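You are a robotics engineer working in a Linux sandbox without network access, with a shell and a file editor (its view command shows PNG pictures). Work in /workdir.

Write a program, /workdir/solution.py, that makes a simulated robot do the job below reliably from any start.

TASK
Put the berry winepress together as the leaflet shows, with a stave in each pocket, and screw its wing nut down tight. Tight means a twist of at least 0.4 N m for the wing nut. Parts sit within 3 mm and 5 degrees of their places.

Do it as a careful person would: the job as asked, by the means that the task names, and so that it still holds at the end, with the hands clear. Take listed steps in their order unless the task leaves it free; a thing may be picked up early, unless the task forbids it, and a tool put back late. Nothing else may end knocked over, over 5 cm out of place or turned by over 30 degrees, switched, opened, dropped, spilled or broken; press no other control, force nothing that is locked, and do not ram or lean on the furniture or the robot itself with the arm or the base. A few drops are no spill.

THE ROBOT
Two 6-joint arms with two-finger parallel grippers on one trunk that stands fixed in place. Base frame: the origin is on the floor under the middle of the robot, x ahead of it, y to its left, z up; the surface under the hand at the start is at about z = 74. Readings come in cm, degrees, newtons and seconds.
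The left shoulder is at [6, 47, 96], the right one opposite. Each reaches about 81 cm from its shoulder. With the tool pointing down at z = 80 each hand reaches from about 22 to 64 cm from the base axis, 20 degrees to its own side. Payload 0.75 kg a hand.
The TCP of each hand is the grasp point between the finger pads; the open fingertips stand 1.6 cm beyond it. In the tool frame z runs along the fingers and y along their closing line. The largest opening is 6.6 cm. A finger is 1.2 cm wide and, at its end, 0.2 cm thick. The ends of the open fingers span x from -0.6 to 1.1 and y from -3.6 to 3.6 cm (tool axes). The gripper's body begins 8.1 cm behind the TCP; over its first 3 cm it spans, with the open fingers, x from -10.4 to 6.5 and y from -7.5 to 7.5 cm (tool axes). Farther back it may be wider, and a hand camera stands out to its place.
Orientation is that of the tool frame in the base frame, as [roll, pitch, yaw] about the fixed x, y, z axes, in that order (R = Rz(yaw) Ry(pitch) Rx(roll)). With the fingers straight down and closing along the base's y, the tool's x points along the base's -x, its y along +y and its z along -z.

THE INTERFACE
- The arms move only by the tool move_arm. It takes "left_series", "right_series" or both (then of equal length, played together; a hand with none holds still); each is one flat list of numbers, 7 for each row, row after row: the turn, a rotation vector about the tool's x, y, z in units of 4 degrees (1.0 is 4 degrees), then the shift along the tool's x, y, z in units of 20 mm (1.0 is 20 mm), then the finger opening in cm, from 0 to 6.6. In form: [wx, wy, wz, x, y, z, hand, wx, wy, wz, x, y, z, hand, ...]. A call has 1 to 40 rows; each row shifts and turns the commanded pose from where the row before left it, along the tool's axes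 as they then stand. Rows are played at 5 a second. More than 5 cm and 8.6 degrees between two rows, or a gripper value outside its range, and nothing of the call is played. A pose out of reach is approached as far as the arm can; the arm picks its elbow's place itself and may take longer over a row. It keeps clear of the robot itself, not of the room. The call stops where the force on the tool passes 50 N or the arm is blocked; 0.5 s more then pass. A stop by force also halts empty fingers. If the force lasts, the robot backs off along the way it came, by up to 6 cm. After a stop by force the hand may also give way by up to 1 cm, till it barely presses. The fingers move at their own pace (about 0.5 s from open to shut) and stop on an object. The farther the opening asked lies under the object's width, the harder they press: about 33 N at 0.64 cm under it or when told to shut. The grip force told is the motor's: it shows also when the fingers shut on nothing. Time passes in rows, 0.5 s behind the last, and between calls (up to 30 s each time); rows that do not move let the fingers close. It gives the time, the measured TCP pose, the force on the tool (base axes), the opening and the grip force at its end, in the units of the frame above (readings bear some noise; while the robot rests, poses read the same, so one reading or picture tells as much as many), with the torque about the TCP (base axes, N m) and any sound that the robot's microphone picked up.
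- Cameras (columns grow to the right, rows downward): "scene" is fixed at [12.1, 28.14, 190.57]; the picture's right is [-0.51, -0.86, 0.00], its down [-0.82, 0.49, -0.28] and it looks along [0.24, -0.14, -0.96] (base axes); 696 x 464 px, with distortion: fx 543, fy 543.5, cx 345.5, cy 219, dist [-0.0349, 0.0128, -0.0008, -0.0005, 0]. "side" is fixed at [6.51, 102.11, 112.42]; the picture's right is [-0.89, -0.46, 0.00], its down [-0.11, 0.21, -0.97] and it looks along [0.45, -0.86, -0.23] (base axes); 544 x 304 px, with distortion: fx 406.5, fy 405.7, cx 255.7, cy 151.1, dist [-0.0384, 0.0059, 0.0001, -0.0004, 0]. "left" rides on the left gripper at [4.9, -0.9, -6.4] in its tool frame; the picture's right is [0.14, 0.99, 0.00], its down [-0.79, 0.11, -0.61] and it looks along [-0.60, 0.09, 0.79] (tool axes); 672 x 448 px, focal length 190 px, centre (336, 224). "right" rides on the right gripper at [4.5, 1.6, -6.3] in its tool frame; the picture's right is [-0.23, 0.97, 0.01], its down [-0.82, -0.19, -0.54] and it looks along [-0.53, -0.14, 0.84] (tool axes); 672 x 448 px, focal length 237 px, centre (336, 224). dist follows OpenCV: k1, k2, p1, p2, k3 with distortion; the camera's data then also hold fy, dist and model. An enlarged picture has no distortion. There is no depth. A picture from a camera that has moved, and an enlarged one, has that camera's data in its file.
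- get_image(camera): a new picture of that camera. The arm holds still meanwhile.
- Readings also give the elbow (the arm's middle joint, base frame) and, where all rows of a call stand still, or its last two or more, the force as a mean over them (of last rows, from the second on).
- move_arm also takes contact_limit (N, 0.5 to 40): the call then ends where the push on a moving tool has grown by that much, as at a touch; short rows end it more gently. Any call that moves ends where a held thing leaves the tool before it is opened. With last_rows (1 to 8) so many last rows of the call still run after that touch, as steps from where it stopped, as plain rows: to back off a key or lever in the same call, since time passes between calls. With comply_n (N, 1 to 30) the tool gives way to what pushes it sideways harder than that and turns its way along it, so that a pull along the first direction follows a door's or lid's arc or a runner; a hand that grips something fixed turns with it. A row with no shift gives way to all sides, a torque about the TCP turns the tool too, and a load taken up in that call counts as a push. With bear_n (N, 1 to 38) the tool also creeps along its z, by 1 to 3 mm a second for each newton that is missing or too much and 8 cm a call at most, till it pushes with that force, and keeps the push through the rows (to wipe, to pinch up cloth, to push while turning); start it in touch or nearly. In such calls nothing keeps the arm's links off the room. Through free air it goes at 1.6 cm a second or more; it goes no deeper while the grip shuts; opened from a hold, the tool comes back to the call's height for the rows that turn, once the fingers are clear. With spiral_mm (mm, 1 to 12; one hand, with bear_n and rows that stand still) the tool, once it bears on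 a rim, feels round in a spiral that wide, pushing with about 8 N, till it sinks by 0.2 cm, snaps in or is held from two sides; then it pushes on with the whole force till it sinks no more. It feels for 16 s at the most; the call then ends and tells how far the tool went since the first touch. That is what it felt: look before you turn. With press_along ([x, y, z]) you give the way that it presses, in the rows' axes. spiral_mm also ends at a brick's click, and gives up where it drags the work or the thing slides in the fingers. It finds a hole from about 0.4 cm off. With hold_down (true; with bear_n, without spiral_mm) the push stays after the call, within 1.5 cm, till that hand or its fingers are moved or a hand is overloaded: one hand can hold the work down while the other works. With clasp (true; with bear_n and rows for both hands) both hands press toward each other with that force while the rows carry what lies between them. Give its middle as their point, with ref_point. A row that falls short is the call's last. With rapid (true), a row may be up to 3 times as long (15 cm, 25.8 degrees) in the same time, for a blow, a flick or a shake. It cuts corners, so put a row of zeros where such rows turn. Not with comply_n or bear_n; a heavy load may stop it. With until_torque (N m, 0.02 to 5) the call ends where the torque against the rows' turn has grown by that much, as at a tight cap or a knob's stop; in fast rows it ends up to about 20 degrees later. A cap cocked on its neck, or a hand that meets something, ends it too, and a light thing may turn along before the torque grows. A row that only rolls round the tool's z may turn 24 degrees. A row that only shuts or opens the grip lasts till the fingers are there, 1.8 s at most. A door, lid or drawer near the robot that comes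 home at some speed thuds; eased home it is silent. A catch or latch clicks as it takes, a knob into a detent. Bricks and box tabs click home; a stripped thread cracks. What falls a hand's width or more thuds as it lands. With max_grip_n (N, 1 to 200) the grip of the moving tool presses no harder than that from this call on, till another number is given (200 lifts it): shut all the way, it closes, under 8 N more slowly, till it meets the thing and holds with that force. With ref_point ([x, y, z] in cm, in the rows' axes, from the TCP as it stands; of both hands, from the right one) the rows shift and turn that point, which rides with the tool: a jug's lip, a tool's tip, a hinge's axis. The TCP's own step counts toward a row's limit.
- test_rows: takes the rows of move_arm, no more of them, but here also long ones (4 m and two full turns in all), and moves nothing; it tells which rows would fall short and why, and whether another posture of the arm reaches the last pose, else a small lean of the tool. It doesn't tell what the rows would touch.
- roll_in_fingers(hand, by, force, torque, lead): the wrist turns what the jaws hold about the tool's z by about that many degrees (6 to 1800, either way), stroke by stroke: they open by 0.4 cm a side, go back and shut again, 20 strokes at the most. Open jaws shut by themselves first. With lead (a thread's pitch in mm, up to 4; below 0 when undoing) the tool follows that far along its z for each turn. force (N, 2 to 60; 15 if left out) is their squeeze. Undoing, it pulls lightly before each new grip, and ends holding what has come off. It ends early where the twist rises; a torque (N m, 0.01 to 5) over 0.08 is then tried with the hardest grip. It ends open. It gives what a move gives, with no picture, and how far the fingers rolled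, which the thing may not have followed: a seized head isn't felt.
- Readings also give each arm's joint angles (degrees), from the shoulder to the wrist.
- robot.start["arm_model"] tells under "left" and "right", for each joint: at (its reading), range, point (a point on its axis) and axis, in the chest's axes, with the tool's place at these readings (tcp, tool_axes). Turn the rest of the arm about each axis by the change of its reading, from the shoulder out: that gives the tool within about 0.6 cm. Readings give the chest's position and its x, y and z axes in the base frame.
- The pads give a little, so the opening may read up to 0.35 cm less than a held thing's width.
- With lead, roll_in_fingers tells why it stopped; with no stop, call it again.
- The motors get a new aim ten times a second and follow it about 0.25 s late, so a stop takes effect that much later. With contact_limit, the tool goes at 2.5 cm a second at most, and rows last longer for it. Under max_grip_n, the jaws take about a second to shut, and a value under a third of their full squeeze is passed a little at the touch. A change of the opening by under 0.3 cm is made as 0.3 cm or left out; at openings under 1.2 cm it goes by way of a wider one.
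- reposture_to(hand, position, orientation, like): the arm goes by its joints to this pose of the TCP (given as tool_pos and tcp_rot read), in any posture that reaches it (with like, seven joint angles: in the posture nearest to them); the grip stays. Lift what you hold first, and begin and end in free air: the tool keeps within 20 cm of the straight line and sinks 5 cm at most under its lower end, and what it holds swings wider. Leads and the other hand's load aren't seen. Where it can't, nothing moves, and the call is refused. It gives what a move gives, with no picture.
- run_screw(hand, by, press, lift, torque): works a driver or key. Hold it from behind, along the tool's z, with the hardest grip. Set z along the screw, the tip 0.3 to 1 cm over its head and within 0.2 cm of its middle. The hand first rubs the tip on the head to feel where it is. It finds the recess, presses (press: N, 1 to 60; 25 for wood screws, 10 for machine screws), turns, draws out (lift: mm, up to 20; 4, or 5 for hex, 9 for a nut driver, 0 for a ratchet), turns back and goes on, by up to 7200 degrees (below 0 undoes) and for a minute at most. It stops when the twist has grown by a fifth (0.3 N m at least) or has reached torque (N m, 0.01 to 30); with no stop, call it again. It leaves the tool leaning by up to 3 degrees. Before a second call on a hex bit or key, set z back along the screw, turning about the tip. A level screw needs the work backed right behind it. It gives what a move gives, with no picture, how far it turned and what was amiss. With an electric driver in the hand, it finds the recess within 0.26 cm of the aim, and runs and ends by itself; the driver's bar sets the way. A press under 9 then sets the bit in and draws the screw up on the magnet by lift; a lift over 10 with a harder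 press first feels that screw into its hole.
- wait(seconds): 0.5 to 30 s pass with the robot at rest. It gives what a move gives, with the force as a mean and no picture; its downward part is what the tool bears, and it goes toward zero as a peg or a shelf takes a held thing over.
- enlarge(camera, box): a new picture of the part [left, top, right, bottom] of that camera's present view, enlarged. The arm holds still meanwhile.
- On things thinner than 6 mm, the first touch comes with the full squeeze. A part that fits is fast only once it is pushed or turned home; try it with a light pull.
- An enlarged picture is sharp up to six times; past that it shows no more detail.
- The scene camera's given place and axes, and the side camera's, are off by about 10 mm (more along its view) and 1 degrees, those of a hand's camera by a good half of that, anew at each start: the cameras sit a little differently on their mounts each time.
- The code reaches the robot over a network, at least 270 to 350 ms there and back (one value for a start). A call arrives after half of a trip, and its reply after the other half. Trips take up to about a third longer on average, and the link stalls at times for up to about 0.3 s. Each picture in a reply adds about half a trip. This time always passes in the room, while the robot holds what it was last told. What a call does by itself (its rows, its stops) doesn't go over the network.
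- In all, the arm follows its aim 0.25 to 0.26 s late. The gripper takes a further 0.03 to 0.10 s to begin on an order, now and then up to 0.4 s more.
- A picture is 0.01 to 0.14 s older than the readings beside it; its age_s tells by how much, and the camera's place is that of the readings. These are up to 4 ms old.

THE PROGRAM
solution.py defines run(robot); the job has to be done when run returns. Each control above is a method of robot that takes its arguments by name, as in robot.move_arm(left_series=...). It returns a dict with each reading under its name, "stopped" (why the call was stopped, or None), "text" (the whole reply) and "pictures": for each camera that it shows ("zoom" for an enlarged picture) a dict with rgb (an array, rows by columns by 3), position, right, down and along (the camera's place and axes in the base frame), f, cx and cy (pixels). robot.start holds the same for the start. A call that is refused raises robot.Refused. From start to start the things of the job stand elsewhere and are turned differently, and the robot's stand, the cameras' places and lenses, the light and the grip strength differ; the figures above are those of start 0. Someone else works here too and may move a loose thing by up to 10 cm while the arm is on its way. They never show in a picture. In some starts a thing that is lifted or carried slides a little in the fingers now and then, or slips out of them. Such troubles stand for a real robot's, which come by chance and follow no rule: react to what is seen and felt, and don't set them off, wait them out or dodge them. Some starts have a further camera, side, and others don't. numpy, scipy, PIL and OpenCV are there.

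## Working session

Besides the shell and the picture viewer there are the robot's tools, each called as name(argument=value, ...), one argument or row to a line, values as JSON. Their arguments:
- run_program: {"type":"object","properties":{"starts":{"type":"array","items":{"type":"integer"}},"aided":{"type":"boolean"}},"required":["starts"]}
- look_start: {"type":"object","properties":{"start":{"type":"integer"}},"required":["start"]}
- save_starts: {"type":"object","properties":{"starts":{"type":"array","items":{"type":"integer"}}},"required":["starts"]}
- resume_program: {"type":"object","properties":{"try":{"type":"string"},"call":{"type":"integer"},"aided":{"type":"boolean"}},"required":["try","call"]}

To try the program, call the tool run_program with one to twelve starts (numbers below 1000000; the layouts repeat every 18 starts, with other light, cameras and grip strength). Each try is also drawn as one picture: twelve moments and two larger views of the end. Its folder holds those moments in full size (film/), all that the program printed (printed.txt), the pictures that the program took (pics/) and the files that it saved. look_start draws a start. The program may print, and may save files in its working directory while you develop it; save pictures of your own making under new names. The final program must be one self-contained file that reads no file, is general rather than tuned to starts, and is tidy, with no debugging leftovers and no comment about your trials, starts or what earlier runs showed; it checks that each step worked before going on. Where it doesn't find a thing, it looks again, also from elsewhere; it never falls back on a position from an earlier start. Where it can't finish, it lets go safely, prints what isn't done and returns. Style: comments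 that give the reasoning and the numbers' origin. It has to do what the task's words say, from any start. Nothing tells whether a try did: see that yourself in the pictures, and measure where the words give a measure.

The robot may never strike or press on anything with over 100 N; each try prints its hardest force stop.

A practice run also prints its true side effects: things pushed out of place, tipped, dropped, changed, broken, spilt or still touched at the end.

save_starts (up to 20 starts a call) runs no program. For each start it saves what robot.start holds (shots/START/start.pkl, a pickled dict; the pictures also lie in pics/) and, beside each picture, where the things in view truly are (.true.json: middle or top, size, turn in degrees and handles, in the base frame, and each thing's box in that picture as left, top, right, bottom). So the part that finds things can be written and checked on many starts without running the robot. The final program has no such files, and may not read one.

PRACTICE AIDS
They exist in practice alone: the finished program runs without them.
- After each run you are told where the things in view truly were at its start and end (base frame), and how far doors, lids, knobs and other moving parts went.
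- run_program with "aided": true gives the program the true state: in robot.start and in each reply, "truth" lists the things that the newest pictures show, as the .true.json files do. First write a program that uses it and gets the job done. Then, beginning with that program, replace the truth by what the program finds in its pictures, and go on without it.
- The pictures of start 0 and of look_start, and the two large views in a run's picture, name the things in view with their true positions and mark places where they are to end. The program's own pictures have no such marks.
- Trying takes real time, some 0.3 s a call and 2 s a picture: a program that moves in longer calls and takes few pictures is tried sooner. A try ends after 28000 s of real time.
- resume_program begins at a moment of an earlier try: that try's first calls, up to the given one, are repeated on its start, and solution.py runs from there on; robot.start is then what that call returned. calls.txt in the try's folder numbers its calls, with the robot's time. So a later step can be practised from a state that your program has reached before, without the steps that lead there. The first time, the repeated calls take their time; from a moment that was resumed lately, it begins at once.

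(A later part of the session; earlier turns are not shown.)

```bash
cd /workdir && cat src/40_vision.py src/45_search.py src/50_kinematics.py
```

```text
# --------------------------------------------------------------------------
# Vision: a body's pose is fitted so that its edges meet those of a picture.
# --------------------------------------------------------------------------

# Brightness, red against green, and yellow against blue.  The hues count more
# than brightness because shadows change only the latter.
OPPONENT = np.array([[0.2, 0.2, 0.2], [1.0, -1.0, 0.0], [0.4, 0.4, -0.8]])


def tones(rgb):
    """Colours in percent on a log scale, where a step is the same in any light."""
    return (120 * np.log(np.asarray(rgb, np.float32) + 35) @ OPPONENT.T).astype(np.float32)


class View:
    """A picture without distortion, the pose of the camera that took it and, for
    a hand camera, the arm's joint angles."""

    def __init__(self, picture, T, q=None):
        self.rgb, self.T, self.q = picture["rgb"], T, q
        self.f, self.middle = picture["f"], np.array([picture["cx"], picture["cy"]]) - 0.5
        self.size = np.array(self.rgb.shape[1::-1])
        self.colour = tones(self.rgb)
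        self.blurs = {}

    def blurred(self, sigma):
        if sigma not in self.blurs:
            self.blurs[sigma] = cv2.GaussianBlur(self.colour, (0, 0), sigma)
        return self.blurs[sigma]

    def project(self, points):
        x = (points - self.T[:3, 3]) @ self.T[:3, :3]
        return x[..., :2] / np.maximum(x[..., 2:], 1e-3) * self.f + self.middle

    def rays(self, pixels):
        x = (pixels - self.middle) / self.f
        return np.concatenate([x, np.ones_like(x[..., :1])], -1) @ self.T[:3, :3].T

    def shows(self, pixels, border=3):
        return ((pixels > border) & (pixels < self.size - 1 - border)).all(-1)

    def sample(self, image, pixels):
        pixels = pixels.astype(np.float32)
        return cv2.remap(image, pixels[..., 0], pixels[..., 1], cv2.INTER_LINEAR, borderMode=cv2.BORDER_REPLICATE)


class Outline:
    """The edge points of a body that a view should show: place on the body,
    pixel, normal in the picture, and the step in colour along that normal."""

    def __init__(self, view, body, T, others, most=700):
        eye = view.T[:3, 3]
        things = [(body, T)] + list(others)
        local, tangents = body.edges(apply(inv(T), eye))
        points = apply(T, local)
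        keep = np.flatnonzero(view.shows(view.project(points)))
        keep = thinned(keep, 4 * most)
        rays = points[keep] - eye
        keep = keep[cast(things, eye, rays)[0] > 1 - 0.03 / norm(rays)]
        pixels = view.project(points[keep])
        along = unit(view.project(points[keep] + 0.01 * tangents[keep] @ T[:3, :3].T) - pixels)
        normals = along[:, ::-1] * [1, -1]
        sides = cast(things, eye, view.rays(np.vstack([pixels + 1.5 * normals, pixels - 1.5 * normals])))[1]
        steps = tones(sides[:len(keep)]) - tones(sides[len(keep):])
        clear = thinned(np.flatnonzero(norm(steps) > 13), most)     # fainter steps drown in the grain
        self.local, self.pixels, self.normals = local[keep[clear]], pixels[clear], normals[clear]
        self.steps = steps[clear]

    def __len__(self):
        return len(self.pixels)

    def response(self, change):
        """How well changes in colour (points by candidates by 3) match the expected
        steps, from 0 to 1.  Half of the expected step counts nearly in full,
        since the exposure is not known."""
        along = (change * unit(self.steps)[:, None]).sum(-1)
        likeness = np.clip(along / (norm(change) + 1e-6), 0, 1)
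        return np.tanh(np.maximum(along, 0) / (0.4 * norm(self.steps)[:, None] + 2)) * likeness ** 2, along

    def offsets(self, view, reach):
        """Distance in pixels along each normal to the best edge within reach, and its worth."""
        pace = max(1.0, reach / 8)
        sigma = 0.8 * pace
        k = np.arange(-np.ceil(reach / pace) - 2, np.ceil(reach / pace) + 3) * pace
        profile = view.sample(view.blurred(sigma), self.pixels[:, None] + k[:, None] * self.normals[:, None])
        worth, slope = self.response(1.6 * (profile[:, 2:] - profile[:, :-2]))
        before, here, after, k = slope[:, :-2], slope[:, 1:-1], slope[:, 2:], k[2:-2]
        worth = np.where((here >= before) & (here > after), worth[:, 1:-1], 0)
        best = np.arange(len(self)), (worth * np.exp(-0.5 * (k / reach) ** 2)).argmax(1)
        bend = np.minimum(before[best] - 2 * here[best] + after[best], -1e-6)
        return k[best[1]] + pace * np.clip(0.5 * (before[best] - after[best]) / bend, -0.5, 0.5), worth[best]


def thinned(index, most):
    return index if len(index) <= most else index[np.linspace(0, len(index) - 1, most).astype(int)]


class Fit:
    """A fitted pose T.  score is the share of the expected edges that were found,
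    count their number, spread the standard deviation of shift and turn in the
    body's axes."""

    def __init__(self, T, score=0.0, count=0, covariance=np.eye(6)):
        self.T, self.score, self.count, self.spread = T, score, count, np.sqrt(np.diag(covariance))


def refine(views, body, T, slack, others=(), reaches=(12, 8, 5, 3, 2, 2), prior=None):
    """Gauss-Newton fit of a body's pose, from wide to narrow edge search.  slack
    gives how far the pose may lie from the prior (T if there is none): six
    standard deviations in the body's axes, or a matrix whose columns are the
    motions of one standard deviation each.  Each view may also be displaced by
    the 0.04 cm that a calibrated camera's place still errs."""
    slack = np.diag(slack) if np.ndim(slack) == 1 else slack
    stiffness = np.eye(6 + 3 * len(views)) / 0.04 ** 2
    stiffness[:6, :6] = np.linalg.inv(slack @ slack.T + 1e-12 * np.eye(6))
    prior, displaced = T if prior is None else prior, np.zeros((len(views), 3))
    for reach in reaches:
        rows, gaps, worths = [], [], []
        for view, shift, own in zip(views, displaced, np.eye(len(views))):
            outline = Outline(view, body, T @ pose(p=shift), others, 700 if reach < 4 else 350)
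            if len(outline) == 0:
                continue
            gap, worth = outline.offsets(view, reach)
            eye = view.T[:3, 3]
            depth = (apply(T, outline.local) - eye) @ view.T[:3, 2]
            skew = (outline.normals * (outline.pixels - view.middle)).sum(1)
            pull = np.c_[outline.normals * view.f, -skew] / depth[:, None] @ view.T[:3, :3].T @ T[:3, :3]
            rows.append(np.c_[pull, np.cross(outline.local, pull), np.kron(own, pull)])
            gaps.append(gap)
            worths.append(worth)
        if sum(map(len, gaps)) < 12:
            return Fit(T)
        J, gap, worth = np.vstack(rows), np.concatenate(gaps), np.concatenate(worths)
        off, x = np.r_[untwist(inv(prior) @ T), displaced.ravel()], np.zeros(len(stiffness))
        for width in (0.6, 0.4, 0.3, 0.25):
            # Neighbouring points err alike, so a point counts as if it erred by the whole reach.
            w = worth / (1 + ((gap - J @ x) / (width * reach)) ** 2) ** 2 / reach ** 2
            H = J.T @ (J * w[:, None]) + stiffness
            x = np.linalg.solve(H, J.T @ (w * gap) - stiffness @ off)
        T, displaced = T @ twist(x), displaced + x[6:].reshape(-1, 3)
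    found = (np.abs(gap - J @ x) < 1.5) & (worth > 0.3)
    return Fit(T, found.mean(), len(found), np.linalg.inv(H)[:6, :6])


def sweep(view, body, T, span, others=(), steps=14):
    """The best of a grid of shifts of up to span cm across the line of sight,
    as (worth, shifted pose)."""
    outline = Outline(view, body, T, others, 200)
    if len(outline) < 12:
        return 0.0, T
    sight = apply(T, outline.local.mean(0)) - view.T[:3, 3]
    across = np.linalg.svd(sight[None])[2][1:]
    grid = np.mgrid[-steps:steps + 1, -steps:steps + 1].reshape(2, -1).T / steps
    grid = grid[norm(grid) <= 1.05]
    shifts = span * grid @ across
    pixels = view.project(apply(T, outline.local)[:, None] + shifts)
    pace = max(round(0.6 * span / steps * view.f / (sight @ view.T[:3, 2])), 1)
    image, side = view.blurred(0.8 * pace), pace * outline.normals[:, None]
    worth = outline.response(1.6 * (view.sample(image, pixels + side) - view.sample(image, pixels - side)))[0]
    worth = (worth * view.shows(pixels)).mean(0) * (1 - 0.1 * norm(grid) ** 2)
    return worth.max(), shifted(T, shifts[worth.argmax()])


def about(F, slack):
    """The slack of a body that may move by slack in the frame F (given in the body's frame)."""
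    R, p = F[:3, :3], F[:3, 3]
    return np.block([[R, np.cross(p, R.T).T], [np.zeros((3, 3)), R]]) * slack
# --------------------------------------------------------------------------
# Search: a picture is laid flat on the table and compared with drawings of
# the wanted part.
# --------------------------------------------------------------------------

AREA = np.array([[16.0, -72.0], [92.0, 72.0]])     # from the robot's stand to beyond the arms' reach


def widened(mask, cells):
    return cv2.dilate(mask.astype(np.uint8), np.ones((2 * cells + 1, 2 * cells + 1))) > 0


class Chart:
    """A view resampled on the table's plane, white-balanced on the table's green."""

    STEP = 0.3      # cm; about a pixel of the scene camera

    def __init__(self, view, table, known=()):
        self.eye = view.T[:3, 3]
        x, y = np.meshgrid(*(np.arange(a, b, self.STEP) for a, b in AREA.T), indexing="ij")
        self.places = np.stack([x, y, table + 0 * x], -1)
        pixels = view.project(self.places)
        rgb, shown = view.sample(view.rgb, pixels).astype(np.float32), view.shows(pixels, 0)
        greenness = (rgb[shown] @ [-0.6, 1, -0.4]) / (rgb[shown].sum(1) + 60)
        rgb *= GREEN / np.median(rgb[shown][greenness >= np.quantile(greenness, 0.6)], axis=0)
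        rgb[~shown] = GREEN
        self.rgb, self.looks = rgb, self.features(rgb)
        self.bare = shown & (self.looks[..., 0] < 0.25)
        # The table top is the hull of the green areas over 3 cm wide; its legs are less than half as bright.
        lit = cv2.morphologyEx(np.uint8(self.bare & (rgb[..., 1] > 0.55 * GREEN[1])), cv2.MORPH_OPEN, np.ones((11, 11)))
        top = cv2.fillConvexPoly(np.zeros(x.shape), cv2.convexHull(cv2.findNonZero(lit)), 1) > 0
        # All beyond it and the known things are painted over with table, so that they neither
        # look like a part nor spoil its likeness.
        covered = np.isfinite(cast(known, self.eye, self.places.reshape(-1, 3) - self.eye)[0]).reshape(x.shape)
        covered = widened(covered, 2)
        self.looks[covered | ~top] = 0
        self.top = top & (self.bare | covered)      # where there is table with nothing unknown on it

    @staticmethod
    def features(rgb):
        """Whether a colour is other than the table's (0 to 0.5), and how its hue differs.
        Shadows darken the table, so of brightness only a rise counts.  Shadows
        and grain stay under 0.1, and the dullest parts reach 0.2."""
        looks = np.log((rgb + 10) / (np.array(GREEN) + 10)) @ OPPONENT.T
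        looks[..., 0] = 0.5 * np.clip(looks[..., 0], 0, 0.3)
        looks = np.tanh(1.5 * looks)
        looks[..., 0] = np.clip(4 * (norm(looks) - 0.1), 0, 0.5)
        return cv2.GaussianBlur(looks.astype(np.float32), (0, 0), 0.8)

    def candidates(self, body, rests, count):
        """The likeliest poses of a body that lies in one of the given poses, shifted over the table."""
        n = int((body.radius + 3) / self.STEP)
        offsets = np.pad(np.mgrid[-n:n + 1, -n:n + 1].reshape(2, -1).T * self.STEP, ((0, 0), (0, 1)))
        padded = np.pad(self.looks, ((n, n), (n, n), (0, 0)), mode="edge")
        misfit = np.zeros((len(rests),) + self.looks.shape[:2])
        size = int((self.eye[2] - self.places[0, 0, 2]) / 3 / self.STEP)    # within 20 degrees, one drawing serves
        for i, j, k in product(range(0, misfit.shape[1], size), range(0, misfit.shape[2], size), range(len(rests))):
            middle = self.places[i:i + size, j:j + size].mean((0, 1))
            distance, colours = cast([(body, shifted(rests[k], middle))], self.eye, middle + offsets - self.eye)
            drawing = self.features(colours.reshape(2 * n + 1, -1, 3))
            # The part and 1 cm of table round it are compared; farther out there may be neighbours.
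            mask = widened(np.isfinite(distance).reshape(2 * n + 1, -1), 3).astype(np.uint8)
            patch = padded[i:i + size + 2 * n, j:j + size + 2 * n]
            misfit[k, i:i + size, j:j + size] = (
                cv2.matchTemplate(patch, drawing, cv2.TM_SQDIFF, mask=mask) / (drawing ** 2).sum())
        best, poses = misfit.min(0), []
        while len(poses) < count and best.min() < 0.95:      # bare table misfits by 1
            at = np.unravel_index(best.argmin(), best.shape)
            poses.append(shifted(rests[misfit[:, at[0], at[1]].argmin()], self.places[at]))
            trace("candidate", best.min())
            best[norm(self.places - self.places[at]) < np.clip(body.radius, 2.5, 10)] = 1
        return poses

    def leaflet(self):
        """The leaflet's pose: its front edge is where a long white strip lies behind bare table."""
        white = (self.rgb > 1.35 * np.array(GREEN)).all(-1)
        offsets = np.moveaxis(np.mgrid[-90:91, -90:91], 0, -1) * self.STEP
        yaws, scores = np.arange(-45, 46, 2) * DEG, []
        for yaw in yaws:
            x, y = np.moveaxis(offsets @ rot_z(yaw)[:2, :2], -1, 0)
            card = (np.abs(x - 1.5) < 1.5) & (np.abs(y) < 21)
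            ends = (np.abs(x - 1.5) < 1.5) & (np.abs(y) < 25) & ~card
            front = (np.abs(x + 1.5) < 1.5) & (np.abs(y) < 21)
            shares = [cv2.filter2D(where.astype(np.float32), -1, zone / zone.sum(), borderType=cv2.BORDER_CONSTANT)
                      for where, zone in ((white, card), (self.bare, front), (~white, ends))]
            scores.append(shares[0] * shares[1] * (0.8 + 0.2 * shares[2]))
        k, i, j = np.unravel_index(np.argmax(scores), np.shape(scores))
        trace("leaflet", np.max(scores))
        return pose(rot_z(yaws[k]), self.places[i, j]) if np.max(scores) > 0.35 else None
# --------------------------------------------------------------------------
# Kinematics.  The lengths and ranges are those of robot.start["arm_model"];
# the angles are counted about z, y, y, z, y, z from an upright arm.
# --------------------------------------------------------------------------

SHOULDERS = {"left": np.array([6.0, 47.0, 96.0]), "right": np.array([6.0, -47.0, 96.0])}
UPPER_ARM, FOREARM, HAND = np.array([6.0, 0.0, 30.0]), 30.0, 20.0
TIP = 1.6           # the fingertips stand this far beyond the TCP
JOINT_AXES = (2, 1, 1, 2, 1, 2)
STRAIGHT = np.arctan2(UPPER_ARM[0], UPPER_ARM[2])       # the elbow's angle in a stretched arm

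# The postures that are used.  They leave room for the lead that the soft joints
# need, and keep off the straight elbow and wrist, where a pose no longer tells
# the joints' angles.
LOWEST = np.array([-110, -60, 26, -150, 14, -168]) * DEG
HIGHEST = np.array([110, 69, 160, 150, 118, 168]) * DEG


def links(q):
    """The pose of the link behind each joint, and last the TCP's, from the shoulder."""
    steps = (0 * UP, 0 * UP, UPPER_ARM, FOREARM * UP, 0 * UP, 0 * UP)
    poses = [np.eye(4)]
    for joint, (axis, step) in enumerate(zip(JOINT_AXES, steps)):
        poses.append(poses[-1] @ pose(rot_about(axis, q[..., joint]), step))
    return poses[1:] + [poses[-1] @ pose(p=HAND * UP)]


def forward(q):
    return links(q)[-1]


def inverse(T):
    """The joint angles for a TCP pose given from the shoulder, with the elbow up.
    Out of reach, the elbow comes out straight."""
    wrist = T[..., :3, 3] - HAND * T[..., :3, 2]
    upper = norm(UPPER_ARM)
    bend = np.arccos(np.clip((norm(wrist) ** 2 - upper ** 2 - FOREARM ** 2) / (2 * upper * FOREARM), -1, 1))
    waist = bearing(wrist)
    pitch = np.arctan2(norm(wrist[..., :2]), wrist[..., 2])
    pitch = pitch - np.arctan2(FOREARM * np.sin(bend), upper + FOREARM * np.cos(bend))
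    M = rot_y(-pitch - bend) @ rot_z(-waist) @ T[..., :3, :3]
    return np.stack([waist, pitch - STRAIGHT, bend + STRAIGHT, bearing(M[..., 2]), lean_of(M),
                     np.arctan2(M[..., 2, 1], -M[..., 2, 0])], -1)


def leeway(q):
    """How far a posture lies inside the postures that are used; below 0 outside."""
    return np.minimum(q - LOWEST, HIGHEST - q).min(-1)


def levers(q, point):
    """The lever about each joint of an upward force at a point of the tool frame."""
    poses = links(q)
    point = apply(poses[-1], point)
    return np.array([T[:3, axis] @ np.cross(point - T[:3, 3], UP) for T, axis in zip(poses, JOINT_AXES)])


def lead(q, side, push=0.0):
    """How far the commanded angles must lie from q for the joints to come to rest
    there, with the fingertips bearing down with push newtons.  side, from -1 to 1,
    tells which way each joint moved last.  Sag and friction grow with the lever of
    the hand's weight; their factors (degrees per cm, and degrees) are fitted to
    readings in free air, those of the give (degrees per N m) to pushes."""
    lever = levers(q, -HAND / 2 * UP)
    sag = lever * [0, 0.028, 0.013, 0.05, 0.02, 0]
    friction = np.abs(lever) * [0, 0.011, 0.008, 0.02, 0, 0] + [0.14, 0.45, 0.15, 0.07, 0.16, 0.12]
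    give = push * levers(q, TIP * UP) / 100 * [0.3, 0.1, 0.1, 0.4, 0.4, 3]
    return (sag + side * friction - give) * DEG
```

```bash
cd /workdir && cat src/55_arm.py src/60_world.py
```

```text
# --------------------------------------------------------------------------
# The robot: its readings, its cameras and its two arms.
# --------------------------------------------------------------------------

WIDE = 6.6          # the largest opening


class Trouble(Exception):
    """A step did not work."""


def camera_pose(picture):
    u, _, v = np.linalg.svd(np.stack([picture["right"], picture["down"], picture["along"]], 1))
    return pose(u @ v, picture["position"])


class Link:
    """The robot with its newest readings."""

    def __init__(self, robot):
        self.robot, self.reading = robot, robot.start

    def call(self, control, **arguments):
        try:
            self.reading = getattr(self.robot, control)(**arguments)
        except self.robot.Refused as refusal:
            raise Trouble(f"{control} was refused: {refusal}")
        trace("call", control, arguments, self.reading)
        return self.reading

    def picture(self, camera, T, points=None):
        """A picture of the points by the camera at T, or of all that it sees.  It is
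        always an enlarged one, as these have no distortion."""
        lens = self.robot.start["pictures"][camera]
        size = np.array(lens["rgb"].shape[1::-1])
        middle, half = size / 2, size / 2
        if points is not None:
            x = apply(inv(T), points)
            pixels = np.clip(x[:, :2] / np.maximum(x[:, 2:], 0.5) * lens["f"] + [lens["cx"], lens["cy"]], 0, size)
            half = half * max((np.ptp(pixels, axis=0) / size).max(), 1 / 6)     # sharp up to six times
            middle = np.clip((pixels.min(0) + pixels.max(0)) / 2, half, size - half)
        frame = np.r_[middle - half, middle + half].round().astype(int).tolist()
        reply = self.robot.enlarge(camera=camera, box=frame)
        trace("picture", camera, reply)
        return reply["pictures"]["zoom"]


class FixedCamera:
    """The scene camera.  Its given pose is corrected once the base is surveyed."""

    def __init__(self, link, name):
        self.link, self.name = link, name
        self.T = camera_pose(link.robot.start["pictures"][name])

    def view(self, points=None):
        return View(self.link.picture(self.name, self.T, points), self.T)


class Hand:
    """The gripper's shape in the tool frame.  The fingers taper evenly from the
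    body, whose spans are given, to their tips; all else is drawn generously."""

    def __init__(self, camera):
        def section(side, z):
            back = TIP - z
            return box((-0.6 - 0.28 * back, 0.9 + 0.24 * back), (0, side * (0.2 + 0.43 * back)), [z])

        stations = ((TIP, 0.0, 0.2), (0.0, -3.0, 0.4), (-3.0, -8.1, 0.8))
        self.fingers, points, sides = {}, [], []
        for side in (-1, 1):
            self.fingers[side] = Body(Block(np.vstack([section(side, TIP), section(side, -8.1)]), BLACK))
            for front, back, spacing in stations:
                points.append(skin(np.vstack([section(side, front), section(side, back)]), spacing))
                sides += [side] * len(points[-1])
        lens = camera + box(*[(-1.3, 1.3)] * 3)
        bulk = [box((-3.6, 3.6), (-7.8, 7.8), (-11, -7.8)), box((-4, 4), (-4.5, 4.5), (-24, -11)),
                box((-12.3, -4), (-3, 3), (-15, -8)), np.vstack([lens, lens + [-1, 0, -4]])]
        self.body = Body(*(Block(corners, BLACK) for corners in bulk))
        self.shut = np.vstack(points + [skin(corners, 1.0) for corners in bulk])
        self.spread = np.outer(np.r_[sides, np.zeros(len(self.shut) - len(sides))], [0, 0.5, 0])

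    def points(self, opening):
        return self.shut + opening * self.spread

    def bodies(self, T, opening):
        return [(self.body, T)] + [(f, T @ pose(p=(0, side * opening / 2, 0))) for side, f in self.fingers.items()]


class Arm:
    """An arm with its hand camera.  Poses are true ones, joint angles are as read;
    errors holds what lies between them: six offsets of the joints, then a twist
    of the camera on its mount and one of the shoulder."""

    def __init__(self, link, name):
        self.link, self.name, self.shoulder = link, name, SHOULDERS[name]
        self.mount = inv(self.read_pose()) @ camera_pose(link.robot.start["pictures"][name])
        self.hand = Hand(self.mount[:3, 3])
        self.errors = np.zeros(18)
        self.opening, self.load, self.grasp = WIDE, None, None
        self.hold = None        # the load's pose in the tool frame
        self.correction = None  # of the camera's pose, while the arm stays where it was measured
        self.forget_command()

    def reading(self, what):
        return self.link.reading[f"{self.name}_{what}"]

    def read_pose(self):
        roll, pitch, yaw = np.array(self.reading("tcp_rot")) * DEG
        return pose(rot_z(yaw) @ rot_y(pitch) @ rot_x(roll), self.reading("tool_pos"))

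    def width(self):
        return self.reading("grip_width")

    def has_lost_load(self):
        return self.load is not None and self.width() < self.grasp.width / 2

    def joints(self, read_pose=None):
        return inverse(shifted(self.read_pose() if read_pose is None else read_pose, -self.shoulder))

    def tool(self, q=None):
        q = self.joints() if q is None else q
        return shifted(twist(self.errors[12:]) @ forward(q + self.errors[:6]), self.shoulder)

    def camera(self, q=None):
        return self.tool(q) @ twist(self.errors[6:12]) @ self.mount

    def posture(self, T):
        return inverse(inv(twist(self.errors[12:])) @ shifted(T, -self.shoulder)) - self.errors[:6]

    def points(self):
        """Points on the hand and its load, in the tool frame."""
        if self.load is None:
            return self.hand.points(self.opening)
        return np.vstack([self.hand.points(self.width()), apply(self.hold, self.load.points())])

    def view(self, points=None):
        picture = self.link.picture(self.name, self.camera(), points)
        q = self.joints(camera_pose(picture) @ inv(self.mount))
        return View(picture, self.camera(q) if self.correction is None else self.correction @ self.camera(q), q)

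    def forget_command(self):
        """Rows add to a commanded pose that is never told.  At the start and after a
        stop, the reading is the best guess for it."""
        self.command, self.goal = self.read_pose(), self.joints()
        self.side, self.trim, self.anchored = np.zeros(6), np.zeros((2, 6)), False

    def anchor(self):
        """Makes the commanded pose known again.  For free air only."""
        self.forget_command()
        T = shifted(forward(self.goal + lead(self.goal, 0)), self.shoulder)
        angles = Rotation.from_matrix(T[:3, :3]).as_euler("xyz", degrees=True)
        self.link.call("reposture_to", hand=self.name, position=T[:3, 3].tolist(), orientation=angles.tolist())
        self.command, self.anchored = T, True

    def rows_to(self, T):
        """Rows from the commanded pose to T.  The robot rounds each to 0.01 cm and
        0.01 degrees; doing so here keeps the remainders from adding up."""
        rows = []
        for step in between(self.command, T, 2.1)[1:]:
            x = untwist(inv(self.command) @ step)
            shift, turn = x[:3].round(2), (x[3:] / DEG).round(2)
            self.command = self.command @ twist(np.r_[shift, turn * DEG])
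            rows.append([*turn / 4, *shift / 2, self.opening])
        return rows

    def send(self, rows):
        for first in range(0, len(rows), 40):
            series = np.ravel(rows[first:first + 40]).tolist()
            stopped = self.link.call("move_arm", **{self.name + "_series": series})["stopped"]
            if stopped:
                self.forget_command()
                raise Trouble(stopped.split(";")[0])
            if self.has_lost_load():
                raise Trouble(f"the {self.load.name} slipped out of the fingers")

    def follow(self, postures, push=0.0):
        """Moves through the postures, with the lead that friction and sag ask for."""
        rows, self.goal, self.correction = [], self.joints(), None
        for q in postures:
            # A joint counts as turned round once it is to go back by 0.2 degrees, its scatter at rest.
            self.side, self.goal = np.clip(self.side + (q - self.goal) / (0.1 * DEG), -1, 1), q
            aim = q + lead(q, self.side, push) + self.trim[0] + self.side * self.trim[1]
            rows += self.rows_to(shifted(forward(aim), self.shoulder))
        self.send(rows + [[0] * 6 + [self.opening]])

    def line(self, T, step=1.0):
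        """Moves straight to T, by step cm a row."""
        postures = self.posture(between(self.tool(self.goal), T, step)[1:])
        if leeway(postures).min() < min(leeway(self.goal), 0) - 4 * DEG:
            raise Trouble(f"the {self.name} arm does not reach")
        self.follow(postures)

    def miss(self, T, point=(0, 0, 0)):
        """Where a point of the tool frame is, from where it would be with the tool at T."""
        return apply(self.tool(), point) - apply(T, point)

    def settle(self, T, point=(0, 0, 0), within=0.16):
        """Trims the aim in free air until the point is where T puts it.  Misses of up
        to 0.2 cm are mostly the scatter of a move, and hardly count toward the trim."""
        for _ in range(5):
            miss = norm(self.miss(T, point) * [1, 1, 0.5])
            trace("miss", self.miss(T, point))
            if miss < within:
                break
            if miss > 1:
                raise Trouble(f"something is in the {self.name} hand's way")
            share = max(0.6 * (1 - (0.16 / miss) ** 2), 0.15)
            self.trim += share / 2 * (self.goal - self.joints()) * [np.ones(6), self.side]
            self.follow([self.goal])

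    def fingers(self, opening):
        """Opens or shuts the fingers, and gives the width that they came to."""
        self.opening = float(np.clip(opening, 0, WIDE))
        self.send([[0] * 6 + [self.opening]] * 3)
        return self.width()
# --------------------------------------------------------------------------
# Obstacles.  The hands work from above, so a map of heights is enough.
# --------------------------------------------------------------------------

CELL = 0.1          # cm
MAP_CORNER, MAP_CELLS = np.array([0.0, -80.0]), np.array([1100, 1600])


def cells_of(points):
    return np.clip(((points[..., :2] - MAP_CORNER) / CELL).astype(int), 0, MAP_CELLS - 1)


class Thing:
    """A body at the pose where it was last seen."""

    def __init__(self, name, body, T):
        self.name, self.body, self.T = name, body, T
        self.mapped_at, self.patch = None, None

    def has_fallen(self):
        return self.name in FALLEN and lean_of(self.T) > 45 * DEG

    def points(self):
        """Points on it, and its origin, so that a ring counts as closed."""
        return np.vstack([self.body.points, np.zeros(3)])

    def heights(self):
        """The window of the map that it covers, and its heights there."""
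        if self.mapped_at is not self.T:
            cells = cells_of(apply(self.T, self.body.points))
            window = tuple(slice(a, b + 1) for a, b in zip(cells.min(0), cells.max(0)))
            places = (np.moveaxis(np.mgrid[window], 0, -1) + 0.5) * CELL + MAP_CORNER
            eye = self.T[:3, 3] + 3000 * UP
            rays = np.pad(places.reshape(-1, 2) - eye[:2], ((0, 0), (0, 1)), constant_values=-3000)
            heights = eye[2] - 3000 * cast([(self.body, self.T)], eye, rays)[0]
            self.mapped_at, self.patch = self.T, (window, heights.reshape(places.shape[:2]))
        return self.patch


class Relief:
    """The heights of the table, the things on it and the robot's stand, widened by a margin."""

    def __init__(self, things, table, margin):
        self.z = np.full(MAP_CELLS, table, np.float32)
        self.z[:round(18.5 / CELL)] = 87        # the stand's front edge and top, measured in pictures
        for thing in things:
            window, heights = thing.heights()
            self.z[window] = np.maximum(self.z[window], heights)
        self.z = cv2.dilate(self.z, np.ones([2 * round(margin / CELL) + 1] * 2))

    def depth(self, T, points):
        """How far points that ride on the poses T must rise to be clear; below 0 if they are."""
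        points = apply(T, points)
        cells = cells_of(points)
        return (self.z[cells[..., 0], cells[..., 1]] - points[..., 2]).max(-1)
```

```bash
cd /workdir && cat src/65_bench.py src/70_plans.py
```

```text
# --------------------------------------------------------------------------
# The bench: what stands where, and how the arms get about.
# --------------------------------------------------------------------------

FOLDED = np.array([0, -55, 125, 0, 95, 0]) * DEG     # an arm drawn up over its shoulder, out of the pictures
BERTH = 1.6         # the room that a travelling hand keeps; it strays 1 cm from its way at most

# A thing shows 60 to 90 % of its edges against the table, and half of them against
# other things; a wrong fit finds less than a quarter.
SURE, FOUND, SEEN = 0.65, 0.45, 0.3
NEAR = (24, 16, 12, 8, 5, 3, 2, 2)      # how far to look for edges in close-ups, in pixels


def surroundings(body, T, margin):
    """The corners of a box round a body, for a camera to frame."""
    return apply(T, box(*zip(body.points.min(0) - margin, body.points.max(0) + margin)))


def perched(view, body, fit, others):
    """A clearly better fit for a body that has fallen onto something and lies higher or aslant; else None.
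    With its edge on a rack or on another part, it lies some 1.3 cm higher and leans by 10 to 30 degrees."""
    if fit.score > SURE or body.radius > TRAY_RADIUS:       # racks and the base do not fall
        return None
    centre, eye, fits = apply(fit.T, body.centre), view.T[:3, 3], []
    slack = about(pose(p=body.centre), [1, 1, 1, 0.3, 0.3, 0.2])
    leans = [(1.3, rot_of(18 * DEG * axis)) for axis in rot_z(np.arange(0, 360, 45) * DEG)[:, 0]]
    for rise, R in [*product((-1.3, 0, 1.3), [np.eye(3)]), *leans]:
        T = pose(R, centre + rise * (eye - centre) / (eye - centre)[2]) @ shifted(fit.T, -centre)
        fits.append(refine([view], body, sweep(view, body, T, 2, others, 9)[1], slack, others, NEAR))
    best = max(fits, key=lambda fit: fit.score)
    trace("fit", "perched", [view], body, best, others)
    # So much freedom betters any fit by 0.15, and makes a body that is mostly hidden fit nearly anything.
    best.score -= 0.15
    return best if best.score > max(fit.score, FOUND - 0.05) and best.count > 80 else None


class Bench:
    """The table with all that is known to stand on it, the cameras and the arms."""

    def __init__(self, robot):
        self.link = Link(robot)
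        self.scene = FixedCamera(self.link, "scene")
        self.arms = [Arm(self.link, name) for name in SHOULDERS]
        self.scale, self.kit, self.table = 1.0, kit_bodies(1.0), 74.0       # until they are measured
        self.things, self.base, self.chart = [], None, None
        trace("bench", self)

    def add(self, name, T):
        self.things.append(Thing(name, self.kit[name], T))
        return self.things[-1]

    def named(self, name):
        return [thing for thing in self.things if thing.name == name]

    def other(self, arm):
        return self.arms[arm is self.arms[0]]

    def standing(self, *without):
        """The things whose place is known and that no hand holds."""
        absent = [*without] + [arm.load for arm in self.arms]
        return [thing for thing in self.things if thing.T is not None and thing not in absent]

    def relief(self, margin, *without):
        return Relief(self.standing(*without), self.table, margin)

    def scenery(self, view, *without):
        """All that may hide a thing from a view, or lie behind it."""
        bodies = [(thing.body, thing.T) for thing in self.standing(*without)]
        for arm in self.arms:
            own = norm(arm.camera()[:3, 3] - view.T[:3, 3]) < 3
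            bodies += arm.hand.bodies(arm.tool(), arm.width())[int(own):]
            if arm.load not in (None, *without):
                bodies.append((arm.load.body, arm.tool() @ arm.hold))
        return bodies

    def travel(self, arm, q, margin=BERTH):
        """Goes to a posture by the joints, over the lowest arch that keeps the margin from everything."""
        if norm(q - arm.goal) < 0.1 * DEG:
            return
        relief, points, ways = self.relief(margin), arm.points(), []
        for lift, tuck in ((0, 0), (5, 0), (10, 0), (15, 10), (20, 0), (30, 25), (35, 10), (50, 40), (70, 60)):
            ends = [np.clip(end + np.array([0, -lift, tuck, 0, 0, 0]) * DEG, LOWEST, HIGHEST) for end in (arm.goal, q)]
            corners = [arm.goal, *ends, q]
            # 2.5 degrees of the big joints move the hand by 3 cm a row.
            way = np.vstack([np.linspace(a, b, int(norm((b - a) / DEG / [2.5, 2.5, 4, 8, 8, 8])) + 2)[1:]
                             for a, b in zip(corners, corners[1:])])
            depths = np.maximum(relief.depth(arm.tool(way), points) + margin, 0)
            ways.append((depths.sum(), way))
            if not depths.any():
                break
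        trace("travel", arm, min(w[0] for w in ways), len(ways), len(way))
        if not arm.anchored:
            arm.anchor()
        arm.trim[:] = 0
        arm.follow(min(ways, key=lambda way: way[0])[1])

    def fold(self):
        for arm in self.arms:
            self.travel(arm, FOLDED)

    def spots(self, thing):
        """Free places on the table for a thing, spread over the room between the robot and
        the press.  They have 1.5 cm of room all round, and 3.5 cm where that is to be had."""
        places = self.chart.places
        free = cv2.medianBlur(self.chart.top.astype(np.uint8), 5)
        free[self.relief(CELL).depth(pose(p=places), [0.1 * UP]) > 0] = 0
        room = cv2.distanceTransform(free, cv2.DIST_L2, 5) * Chart.STEP - norm(thing.body.points[:, :2]).max()
        grid, cramped = places[room > 1.5], 4 * np.maximum(3.5 - room[room > 1.5], 0)
        wishes = box((32, 46), (-40, -20, -8, 0, 8, 20, 40), [self.table])
        spots = grid[np.unique((norm(grid - wishes[:, None]) + cramped).argmin(1))]
        if thing.name in ROUND_PARTS:
            return [Place(pose(p=spot), 24) for spot in spots]
        return [Place(pose(rot_z(yaw * DEG), spot), 2) for spot in spots for yaw in range(0, 180, 30)]

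    # ---- finding things ----------------------------------------------------

    def lookouts(self):
        """The cameras to search with: the scene camera, then each hand's from two places high over the table."""
        self.fold()
        yield self.scene
        for arm, place in product(self.arms, ([28, 14, 112], [30, 42, 112])):
            self.travel(self.other(arm), FOLDED)
            place = place * np.sign(arm.shoulder)
            heading = bearing(place - arm.shoulder) / 2
            self.travel(arm, arm.posture(pose(rot_z(heading) @ rot_y(165 * DEG), place)))
            arm.fingers(WIDE)
            yield arm

    def examine(self, camera, body, T, turns):
        """Fits a body that lies on the table near T to a close-up."""
        view = camera.view(surroundings(body, T, 2.5))
        others = self.scenery(view)
        middle = pose(p=apply(T, body.centre))
        starts = [sweep(view, body, middle @ pose(rot_z(a)) @ inv(middle) @ T, 1.8, others, 9) for a in turns]
        starts = [max(starts[k:k + 3], key=lambda start: start[0])[1] for k in range(0, len(starts), 3)]
        fits = [refine([view], body, S, about(inv(S) @ middle, [4, 4, 4, 0.01, 0.01, 0.2]), others) for S in starts]
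        fit = max(fits, key=lambda fit: fit.score)
        trace("fit", "examine", [view], body, fit, others)
        higher = perched(view, body, fit, others)
        if higher:
            return higher
        # One view tells the distance poorly, so the body goes along the line of sight to the table.
        eye, sight = view.T[:3, 3], apply(fit.T, body.centre) - view.T[:3, 3]
        place = eye + sight * (middle[2, 3] - eye[2]) / sight[2]
        fit.T = pose(rot_z(yaw_of(fit.T @ inv(T))), place) @ pose(T[:3, :3]) @ pose(p=-body.centre)
        return fit

    def search(self, name, body=None, nests=()):
        """The pose of a thing that is none of the known ones, in one of the nests or on the table; else None."""
        body, best = body or self.kit[name], Fit(None)
        # The chart leaves a thing's turn open by so many degrees.
        widest = {"rack": 30, "wing nut": 30, "base": 54}.get(name, 90)
        for camera in self.lookouts():
            view = camera.view()
            chart = Chart(view, self.table, self.scenery(view))
            for T in chain(nests, *(chart.candidates(body, poses, 6) for poses in rests(name, body))):
                turns = [0] if name in ROUND_PARTS and lean_of(T) < DEG else np.arange(-widest, widest + 1, 6) * DEG
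                best = max(best, self.examine(camera, body, T, turns), key=lambda fit: fit.score)
                if best.score > SURE:
                    break
            if best.score > FOUND:
                break
        return best.T if best.score > SEEN else None

    def survey(self):
        """Finds everything.  A loose part that is not found now is searched again at its turn."""
        self.fold()
        self.things = []
        leaflet = self.add("leaflet", Chart(self.scene.view(), self.table).leaflet())
        self.base = self.add("base", self.search("base"))
        if self.base.T is None:
            raise Trouble("the base of the press is not to be seen")
        self.calibrate()
        self.add("spout", self.base.T)
        view = self.scene.view()
        leaflet.T = Chart(view, self.table).leaflet()
        slots = slot_poses(self.scale)
        for _ in range(2):
            rack = self.add("rack", self.search("rack", loaded_rack_body(self.scale, slots)))
            for slot in slots:
                self.add("stave", None if rack.T is None else rack.T @ slot)
        for name in LOOSE_PARTS:
            self.add(name, self.search(name))
        self.chart = Chart(view, self.table, [(thing.body, thing.T) for thing in self.standing()])

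    # ---- calibration -------------------------------------------------------

    def viewpoints(self, arm, count):
        """Postures, as unlike as can be, from which the hand's camera sees the base past the fingers."""
        spread = np.random.default_rng(0).uniform(-1, 1, (6, 30000))
        target = apply(self.base.T, DECK * UP)
        heading = bearing(target - arm.shoulder)
        R = rot_z(heading + 70 * DEG * spread[0]) @ rot_y((152 + 28 * spread[1]) * DEG) @ rot_z(np.pi * spread[2])
        # Every part is lower than the spindle; 5 cm above it leaves room for what the readings may err.
        T = pose(R, target + (spread[3:].T * [13, 16, 4] + [-9, 0, 22]) @ rot_z(heading).T)
        sight = (inv(T @ arm.mount) @ np.r_[target, 1])[:, :3]
        x, y = sight[:, :2].T / np.maximum(sight[:, 2], 1e-3)
        T = T[(leeway(arm.posture(T)) > 10 * DEG) & (np.abs(x) < 0.6) & (np.abs(y + 0.42) < 0.27)][:500]
        points = arm.hand.points(WIDE)[::3]
        clear = (self.relief(7).depth(T, points) < -4) & (apply(T, points)[..., 2].min(1) > self.table + 19)
        postures = arm.posture(T[clear])
        unlike = norm((postures[:, None] - postures) / postures.std(0))
        chosen = [0]
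        while len(chosen) < count:
            chosen.append(unlike[chosen].min(0).argmax())
        return sorted(postures[chosen], key=lambda q: q[5])

    def sight_base(self, arm):
        """The joint angles, and the base's pose in the frame of the hand's camera."""
        body = self.base.body
        view = arm.view(surroundings(body, self.base.T, 2))
        others = self.scenery(view, self.base)
        sight = self.base.T[:3, 3] - view.T[:3, 3]
        starts = [sweep(view, body, shifted(self.base.T, share * sight), 5.5, others, 17) for share in (-0.1, 0, 0.1)]
        T = max(starts, key=lambda start: start[0])[1]
        fit = refine([view], body, T, [1.5, 1.5, 1.5, 0.08, 0.08, 0.1], others, (20, 16, 12, 8, 8, 5, 5, 3, 2, 2))
        trace("fit", "calib", [view], body, fit, others)
        return (arm, view.q, inv(view.T) @ fit.T) if fit.score > FOUND else None

    def calibrate(self):
        """The readings err by several degrees.  Views of the bolted base from many
        postures give the errors of both arms, the base's pose and the kit's size."""
        sightings = []
        for arm in self.arms:
            for q in self.viewpoints(arm, 12):
                self.travel(arm, q, 4)
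                sightings.append(self.sight_base(arm))
            self.fold()
        sightings = [sighting for sighting in sightings if sighting]
        if any(sum(sighting[0] is arm for sighting in sightings) < 7 for arm in self.arms):
            raise Trouble("the hands' cameras do not make out the base")
        # What the errors may be: the offsets grow toward the light wrist, the mount is off by 0.6 cm and degrees.
        usual = np.tile(np.r_[0.01, 0.02, 0.02, 0.04, 0.04, 0.05, np.repeat([0.6, 0.01, 0.2, 0.005], 3)], 2)

        def misfit(x):
            self.arms[0].errors, self.arms[1].errors = x[5:].reshape(2, -1)
            deck = pose(rot_z(x[3]), x[:3] + DECK * UP)
            seen = [arm.camera(q) @ pose(T[:3, :3], x[4] * T[:3, 3]) @ pose(p=DECK * UP) for arm, q, T in sightings]
            gaps = untwist(inv(deck) @ seen) / np.repeat([0.02, 0.06 * DEG], 3)      # the scatter of a good view
            return np.r_[(gaps / (1 + (norm(gaps)[:, None] / 6) ** 2) ** 0.25).ravel(), x[5:] / usual]

        x = least_squares(misfit, np.r_[self.base.T[:3, 3], yaw_of(self.base.T), 1, np.zeros(36)], x_scale="jac").x
        left_over = np.median(np.abs(misfit(x)[:-36]))
        trace("calibrated", x, left_over, len(sightings))
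        if left_over > 3:
            raise Trouble("the views of the base do not agree")
        self.scale, self.table, self.base.T = x[4], x[2], pose(rot_z(x[3]), x[:3])
        self.kit = kit_bodies(self.scale)
        for thing in self.things:
            thing.body = self.kit[thing.name]
        self.scene.T = self.correction(self.scene, 5) @ self.scene.T

    def correction(self, camera, span):
        """The motion, of span cm at most, that makes a camera see the base where it was surveyed."""
        body, T = self.base.body, self.base.T
        view = camera.view(surroundings(body, T, span))
        others = self.scenery(view, self.base)
        slack = about(inv(T) @ view.T, np.repeat([span / 4, span / 250], 3))
        fit = refine([view], body, sweep(view, body, T, span, others)[1], slack, others, prior=T)
        trace("fit", "anchor", [view], body, fit, others)
        return T @ inv(fit.T) if fit.score > SEEN else np.eye(4)
# --------------------------------------------------------------------------
# Plans: which hand takes a part, and how.  An upright hand reaches only 60 cm,
# less than most of the work lies away, so the hands mostly lean.
# --------------------------------------------------------------------------

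PAD = np.array([0.25, 0.0, 0.85])      # the middle of the fingers' last 1.5 cm, where they pinch
TILTS = (0, 12, 24, 33, 41, 48, 55, 63, 72)
REGRASP = 8         # the cost of setting a part down to take it anew; an easy move costs about 3


class Grasp:
    """A pinch over the point (x, y) of a part, with the fingertips down to the
    height z.  The hand points toward heading, tilt from the vertical, with its
    camera below it or, rolled, above.  T is the tool's pose in the part's frame."""

    def __init__(self, place, heading, tilt, rolled, width, gap, cost):
        R = rot_z(heading) @ rot_y(np.pi - tilt) @ rot_z(np.pi * rolled)
        lowest = ((box((-0.6, 0.9), [0], [TIP]) - PAD) @ R[2]).min()
        self.T = pose(R, place - lowest * UP) @ pose(p=-PAD)
        self.width, self.opening = width, min(width + 2 * gap, WIDE)
        self.release = min(width + 0.5, self.opening)
        # From above the hand, the camera sees less of what the fingers hold.
        self.cost = cost + ((tilt - 25 * DEG) / (30 * DEG)) ** 2 + rolled * (0.5 + tilt / (12 * DEG))
        trace("grasp", self, (round(heading / DEG), round(tilt / DEG), rolled, round(float(width), 1), cost))

    def as_held(self, hold):
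        """This grasp, or what has become of it if the part has slid in the fingers."""
        slip = untwist(pose(p=-PAD) @ hold @ self.T @ pose(p=PAD))
        if norm(slip[:3]) < 0.3 and norm(slip[3:]) < 3 * DEG:
            return self
        grasp = copy(self)
        grasp.T = inv(hold)
        return grasp


def grasps_for(name, s):
    """Each kind of pinch is: where, the hand's headings, the width, the room beside each finger, a cost."""
    kinds = {
        "drain disc": [((0, 0, 0.5), [0], 2.6, 0.8, 0)],
        "pressing plate": [((0, 0, 2.2), [0], 3.6, 0.8, 0)],
        "spacer block": [((0, 0, 1.0), [0], 5.2, 0.8, 0)],
        "thrust collar": [((0, 0, 0.24), [0], 3.2, 0.8, 0)],
        "wing nut": [((0, 0, 0.7), [0], 3.0, 0.8, 0), ((0, 0, 0.9), [-20, 20], 3.0, 0.8, 1),
                     ((0, 0, 1.3), [-40, 40], 3.0, 0.8, 4)],
        "hoop": [((0, 5.8, 1.9), [0, 180], 0.5, 0.7, 0)]       # by a lug, or by the ring
        + [(rot_z(a * DEG) @ (0, 5.39, 0.4), [a, a + 180], 1.52, 0.7, 2) for a in (45, 90, 135)],
        "stave": [((0, 0, 6.3), [0], STAVE_THICKNESS, 0.6, 0), ((0, 0, 6.7), [90], STAVE_WIDTH, 0.28, 1),
                  ((-0.8, 0, 6.5), [0], STAVE_THICKNESS, 0.6, 2), ((0, -0.8, 5.9), [90], STAVE_WIDTH, 0.6, 4)],
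    }[name]
    return [Grasp(s * np.array(place), heading * DEG, tilt * DEG, rolled, s * width, gap, cost)
            for place, headings, width, gap, cost in kinds
            for heading, tilt, rolled in product(headings, TILTS, (0, 1))]


def rim_grasps(s):
    """Pinches across the two faces of a fallen wing nut's hub, down to 0.3 cm from its axis."""
    grasps = [Grasp(0 * UP, heading, tilt * DEG, rolled, 2.42 * s, 0.6, 0)
              for heading, tilt, rolled in product((0, np.pi), TILTS, (0, 1))]
    for grasp in grasps:
        grasp.T = pose(rot_x(90 * DEG) @ grasp.T[:3, :3], grasp.width / 2 * UP) @ pose(p=-(TIP + 0.3) * UP)
    return grasps


def strain(q):
    """A cost that grows toward the limits of the postures.  Near the straight elbow
    there is no reach left for corrections, so that limit counts from farther off."""
    room = np.minimum(q - LOWEST, HIGHEST - q) / DEG
    cost = (np.exp(-np.maximum(room, 0) / [10, 4, 18, 15, 15, 8]) * [2, 2, 6, 2, 3, 2]).sum(-1)
    return np.where((room > [3, 1, 5, 5, 3, 4]).all(-1), cost + (q[..., 3] / 2) ** 2, np.inf)


class Place:
    """Where a part stands or may stand: at T, or turned about its z by any of so
    many equal steps.  Coming down, it meets its counterpart entry cm above there,
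    and from fall cm above it may be left to slide home.  At a cost, it may come
    turned by play, which the counterpart then takes out."""

    def __init__(self, T, steps, entry=0.0, fall=0.0, play=0.0):
        self.T, self.entry, self.fall = T, entry, fall
        self.within = 0.18      # a part that is home is seen up to 0.15 cm off
        turns, askew = np.meshgrid(np.arange(steps) * 2 * np.pi / steps, np.unique([-play, 0, play]))
        self.poses, self.costs = T @ pose(rot_z((turns + askew).ravel())), np.abs(askew.ravel()) / DEG

    def holds(self, thing):
        """Whether a thing has entered its counterpart here, home or not."""
        if thing.T is None:
            return False
        off = (thing.T - self.T)[:3, 3]
        return norm(off[:2]) < 0.6 and -0.5 < off[2] < self.entry - 0.1 and lean_of(thing.T) < 8 * DEG

    def has(self, thing):
        """Whether a thing sits here, foot and middle closer than the 3 mm and 5 degrees that the job asks for."""
        if not self.holds(thing) or lean_of(thing.T) > 4 * DEG:
            return False
        T, marks = inv(self.T) @ thing.T, np.outer([0, thing.body.centre[2]], UP)
        turned = thing.name == "hoop" and abs(wrap(yaw_of(T), np.pi)) > 3.5 * DEG
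        return norm(apply(T, marks) - marks).max() < self.within and not turned


def place_of(thing):
    """The place where a thing lies, in all the poses that look the same."""
    place = Place(thing.T, 24 if thing.name in ROUND_PARTS else 2)
    if thing.has_fallen() and thing.name != "wing nut":     # either end may become its foot
        flip = pose(rot_x(np.pi), 2 * thing.body.centre)
        place.poses, place.costs = np.vstack([place.poses, place.poses @ flip]), np.tile(place.costs, 2)
    return place


class Planner:
    """Weighs arms and grasps for a part, among the things as they stand."""

    def __init__(self, bench, thing, arms, grasps):
        self.arms, self.grasps, self.points = arms, grasps, thing.points()
        *self.reliefs, self.berth = (bench.relief(margin) for margin in (0.1, 0.4, BERTH))

    def access(self, place, taking):
        """For each arm and grasp: the cost of serving a place, the part's best pose
        there, the height above it where hand and part are clear of everything, and
        how early to let go because the fingers have no room farther down."""
        costs, lifts, falls = np.zeros((3, len(self.arms), len(self.grasps), len(place.poses)))
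        tools = place.poses @ np.array([grasp.T for grasp in self.grasps])[:, None]
        sunk = self.berth.depth(place.poses, self.points)
        for a, arm in enumerate(self.arms):
            costs[a] = np.where(tools[..., 2, 2] < 0, strain(arm.posture(tools)) / 2 + place.costs, np.inf)
            for g, grasp in enumerate(self.grasps):
                k = np.flatnonzero(np.isfinite(costs[a, g]))
                points = arm.hand.points(grasp.opening if taking else grasp.release)
                tight, roomy = (relief.depth(tools[g, k], points) + 0.1 for relief in self.reliefs)
                wide = self.berth.depth(tools[g, k], arm.hand.points(WIDE))
                lifts[a, g, k] = np.maximum(np.maximum(wide, sunk[k]) + BERTH, 4)
                falls[a, g, k] = np.clip(roomy, 0, place.fall)
                costs[a, g, k] += np.where(tight > place.fall, np.inf, 1.5 * (roomy > place.fall) + falls[a, g, k])
            costs[a] += strain(arm.posture(shifted(tools, lifts[a, ..., None] * UP))) / 2
        best = (*np.indices(costs.shape[:2]), costs.argmin(-1))
        return Access(costs[best], place.poses[best[2]], lifts[best], falls[best])

    def first_move(self, thing, source, goal, stops):
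        """The first move on the cheapest route from the access at a thing's place to a goal,
        with up to two stops at which the thing is taken anew."""
        handling = np.array([grasp.cost for grasp in self.grasps])
        places = [goal, *stops]
        serving = np.array([self.access(place, place is not goal).cost for place in places])
        onward = np.r_[0, np.full(len(stops), np.inf)][:, None, None]       # the cost of the rest of the way
        for _ in range(2):
            onward[1:] = REGRASP + (serving[1:] + handling + (serving + onward).min(0)).min((1, 2), keepdims=True)
        costs = source.cost + handling + serving + onward
        p, a, g = np.unravel_index(costs.argmin(), costs.shape)
        return Move(costs.min(), thing, self.arms[a], self.grasps[g], source.pose[a, g], source.lift[a, g], places[p])


Access = namedtuple("Access", "cost pose lift fall")
Move = namedtuple("Move", "cost thing arm grasp pose lift place")
```

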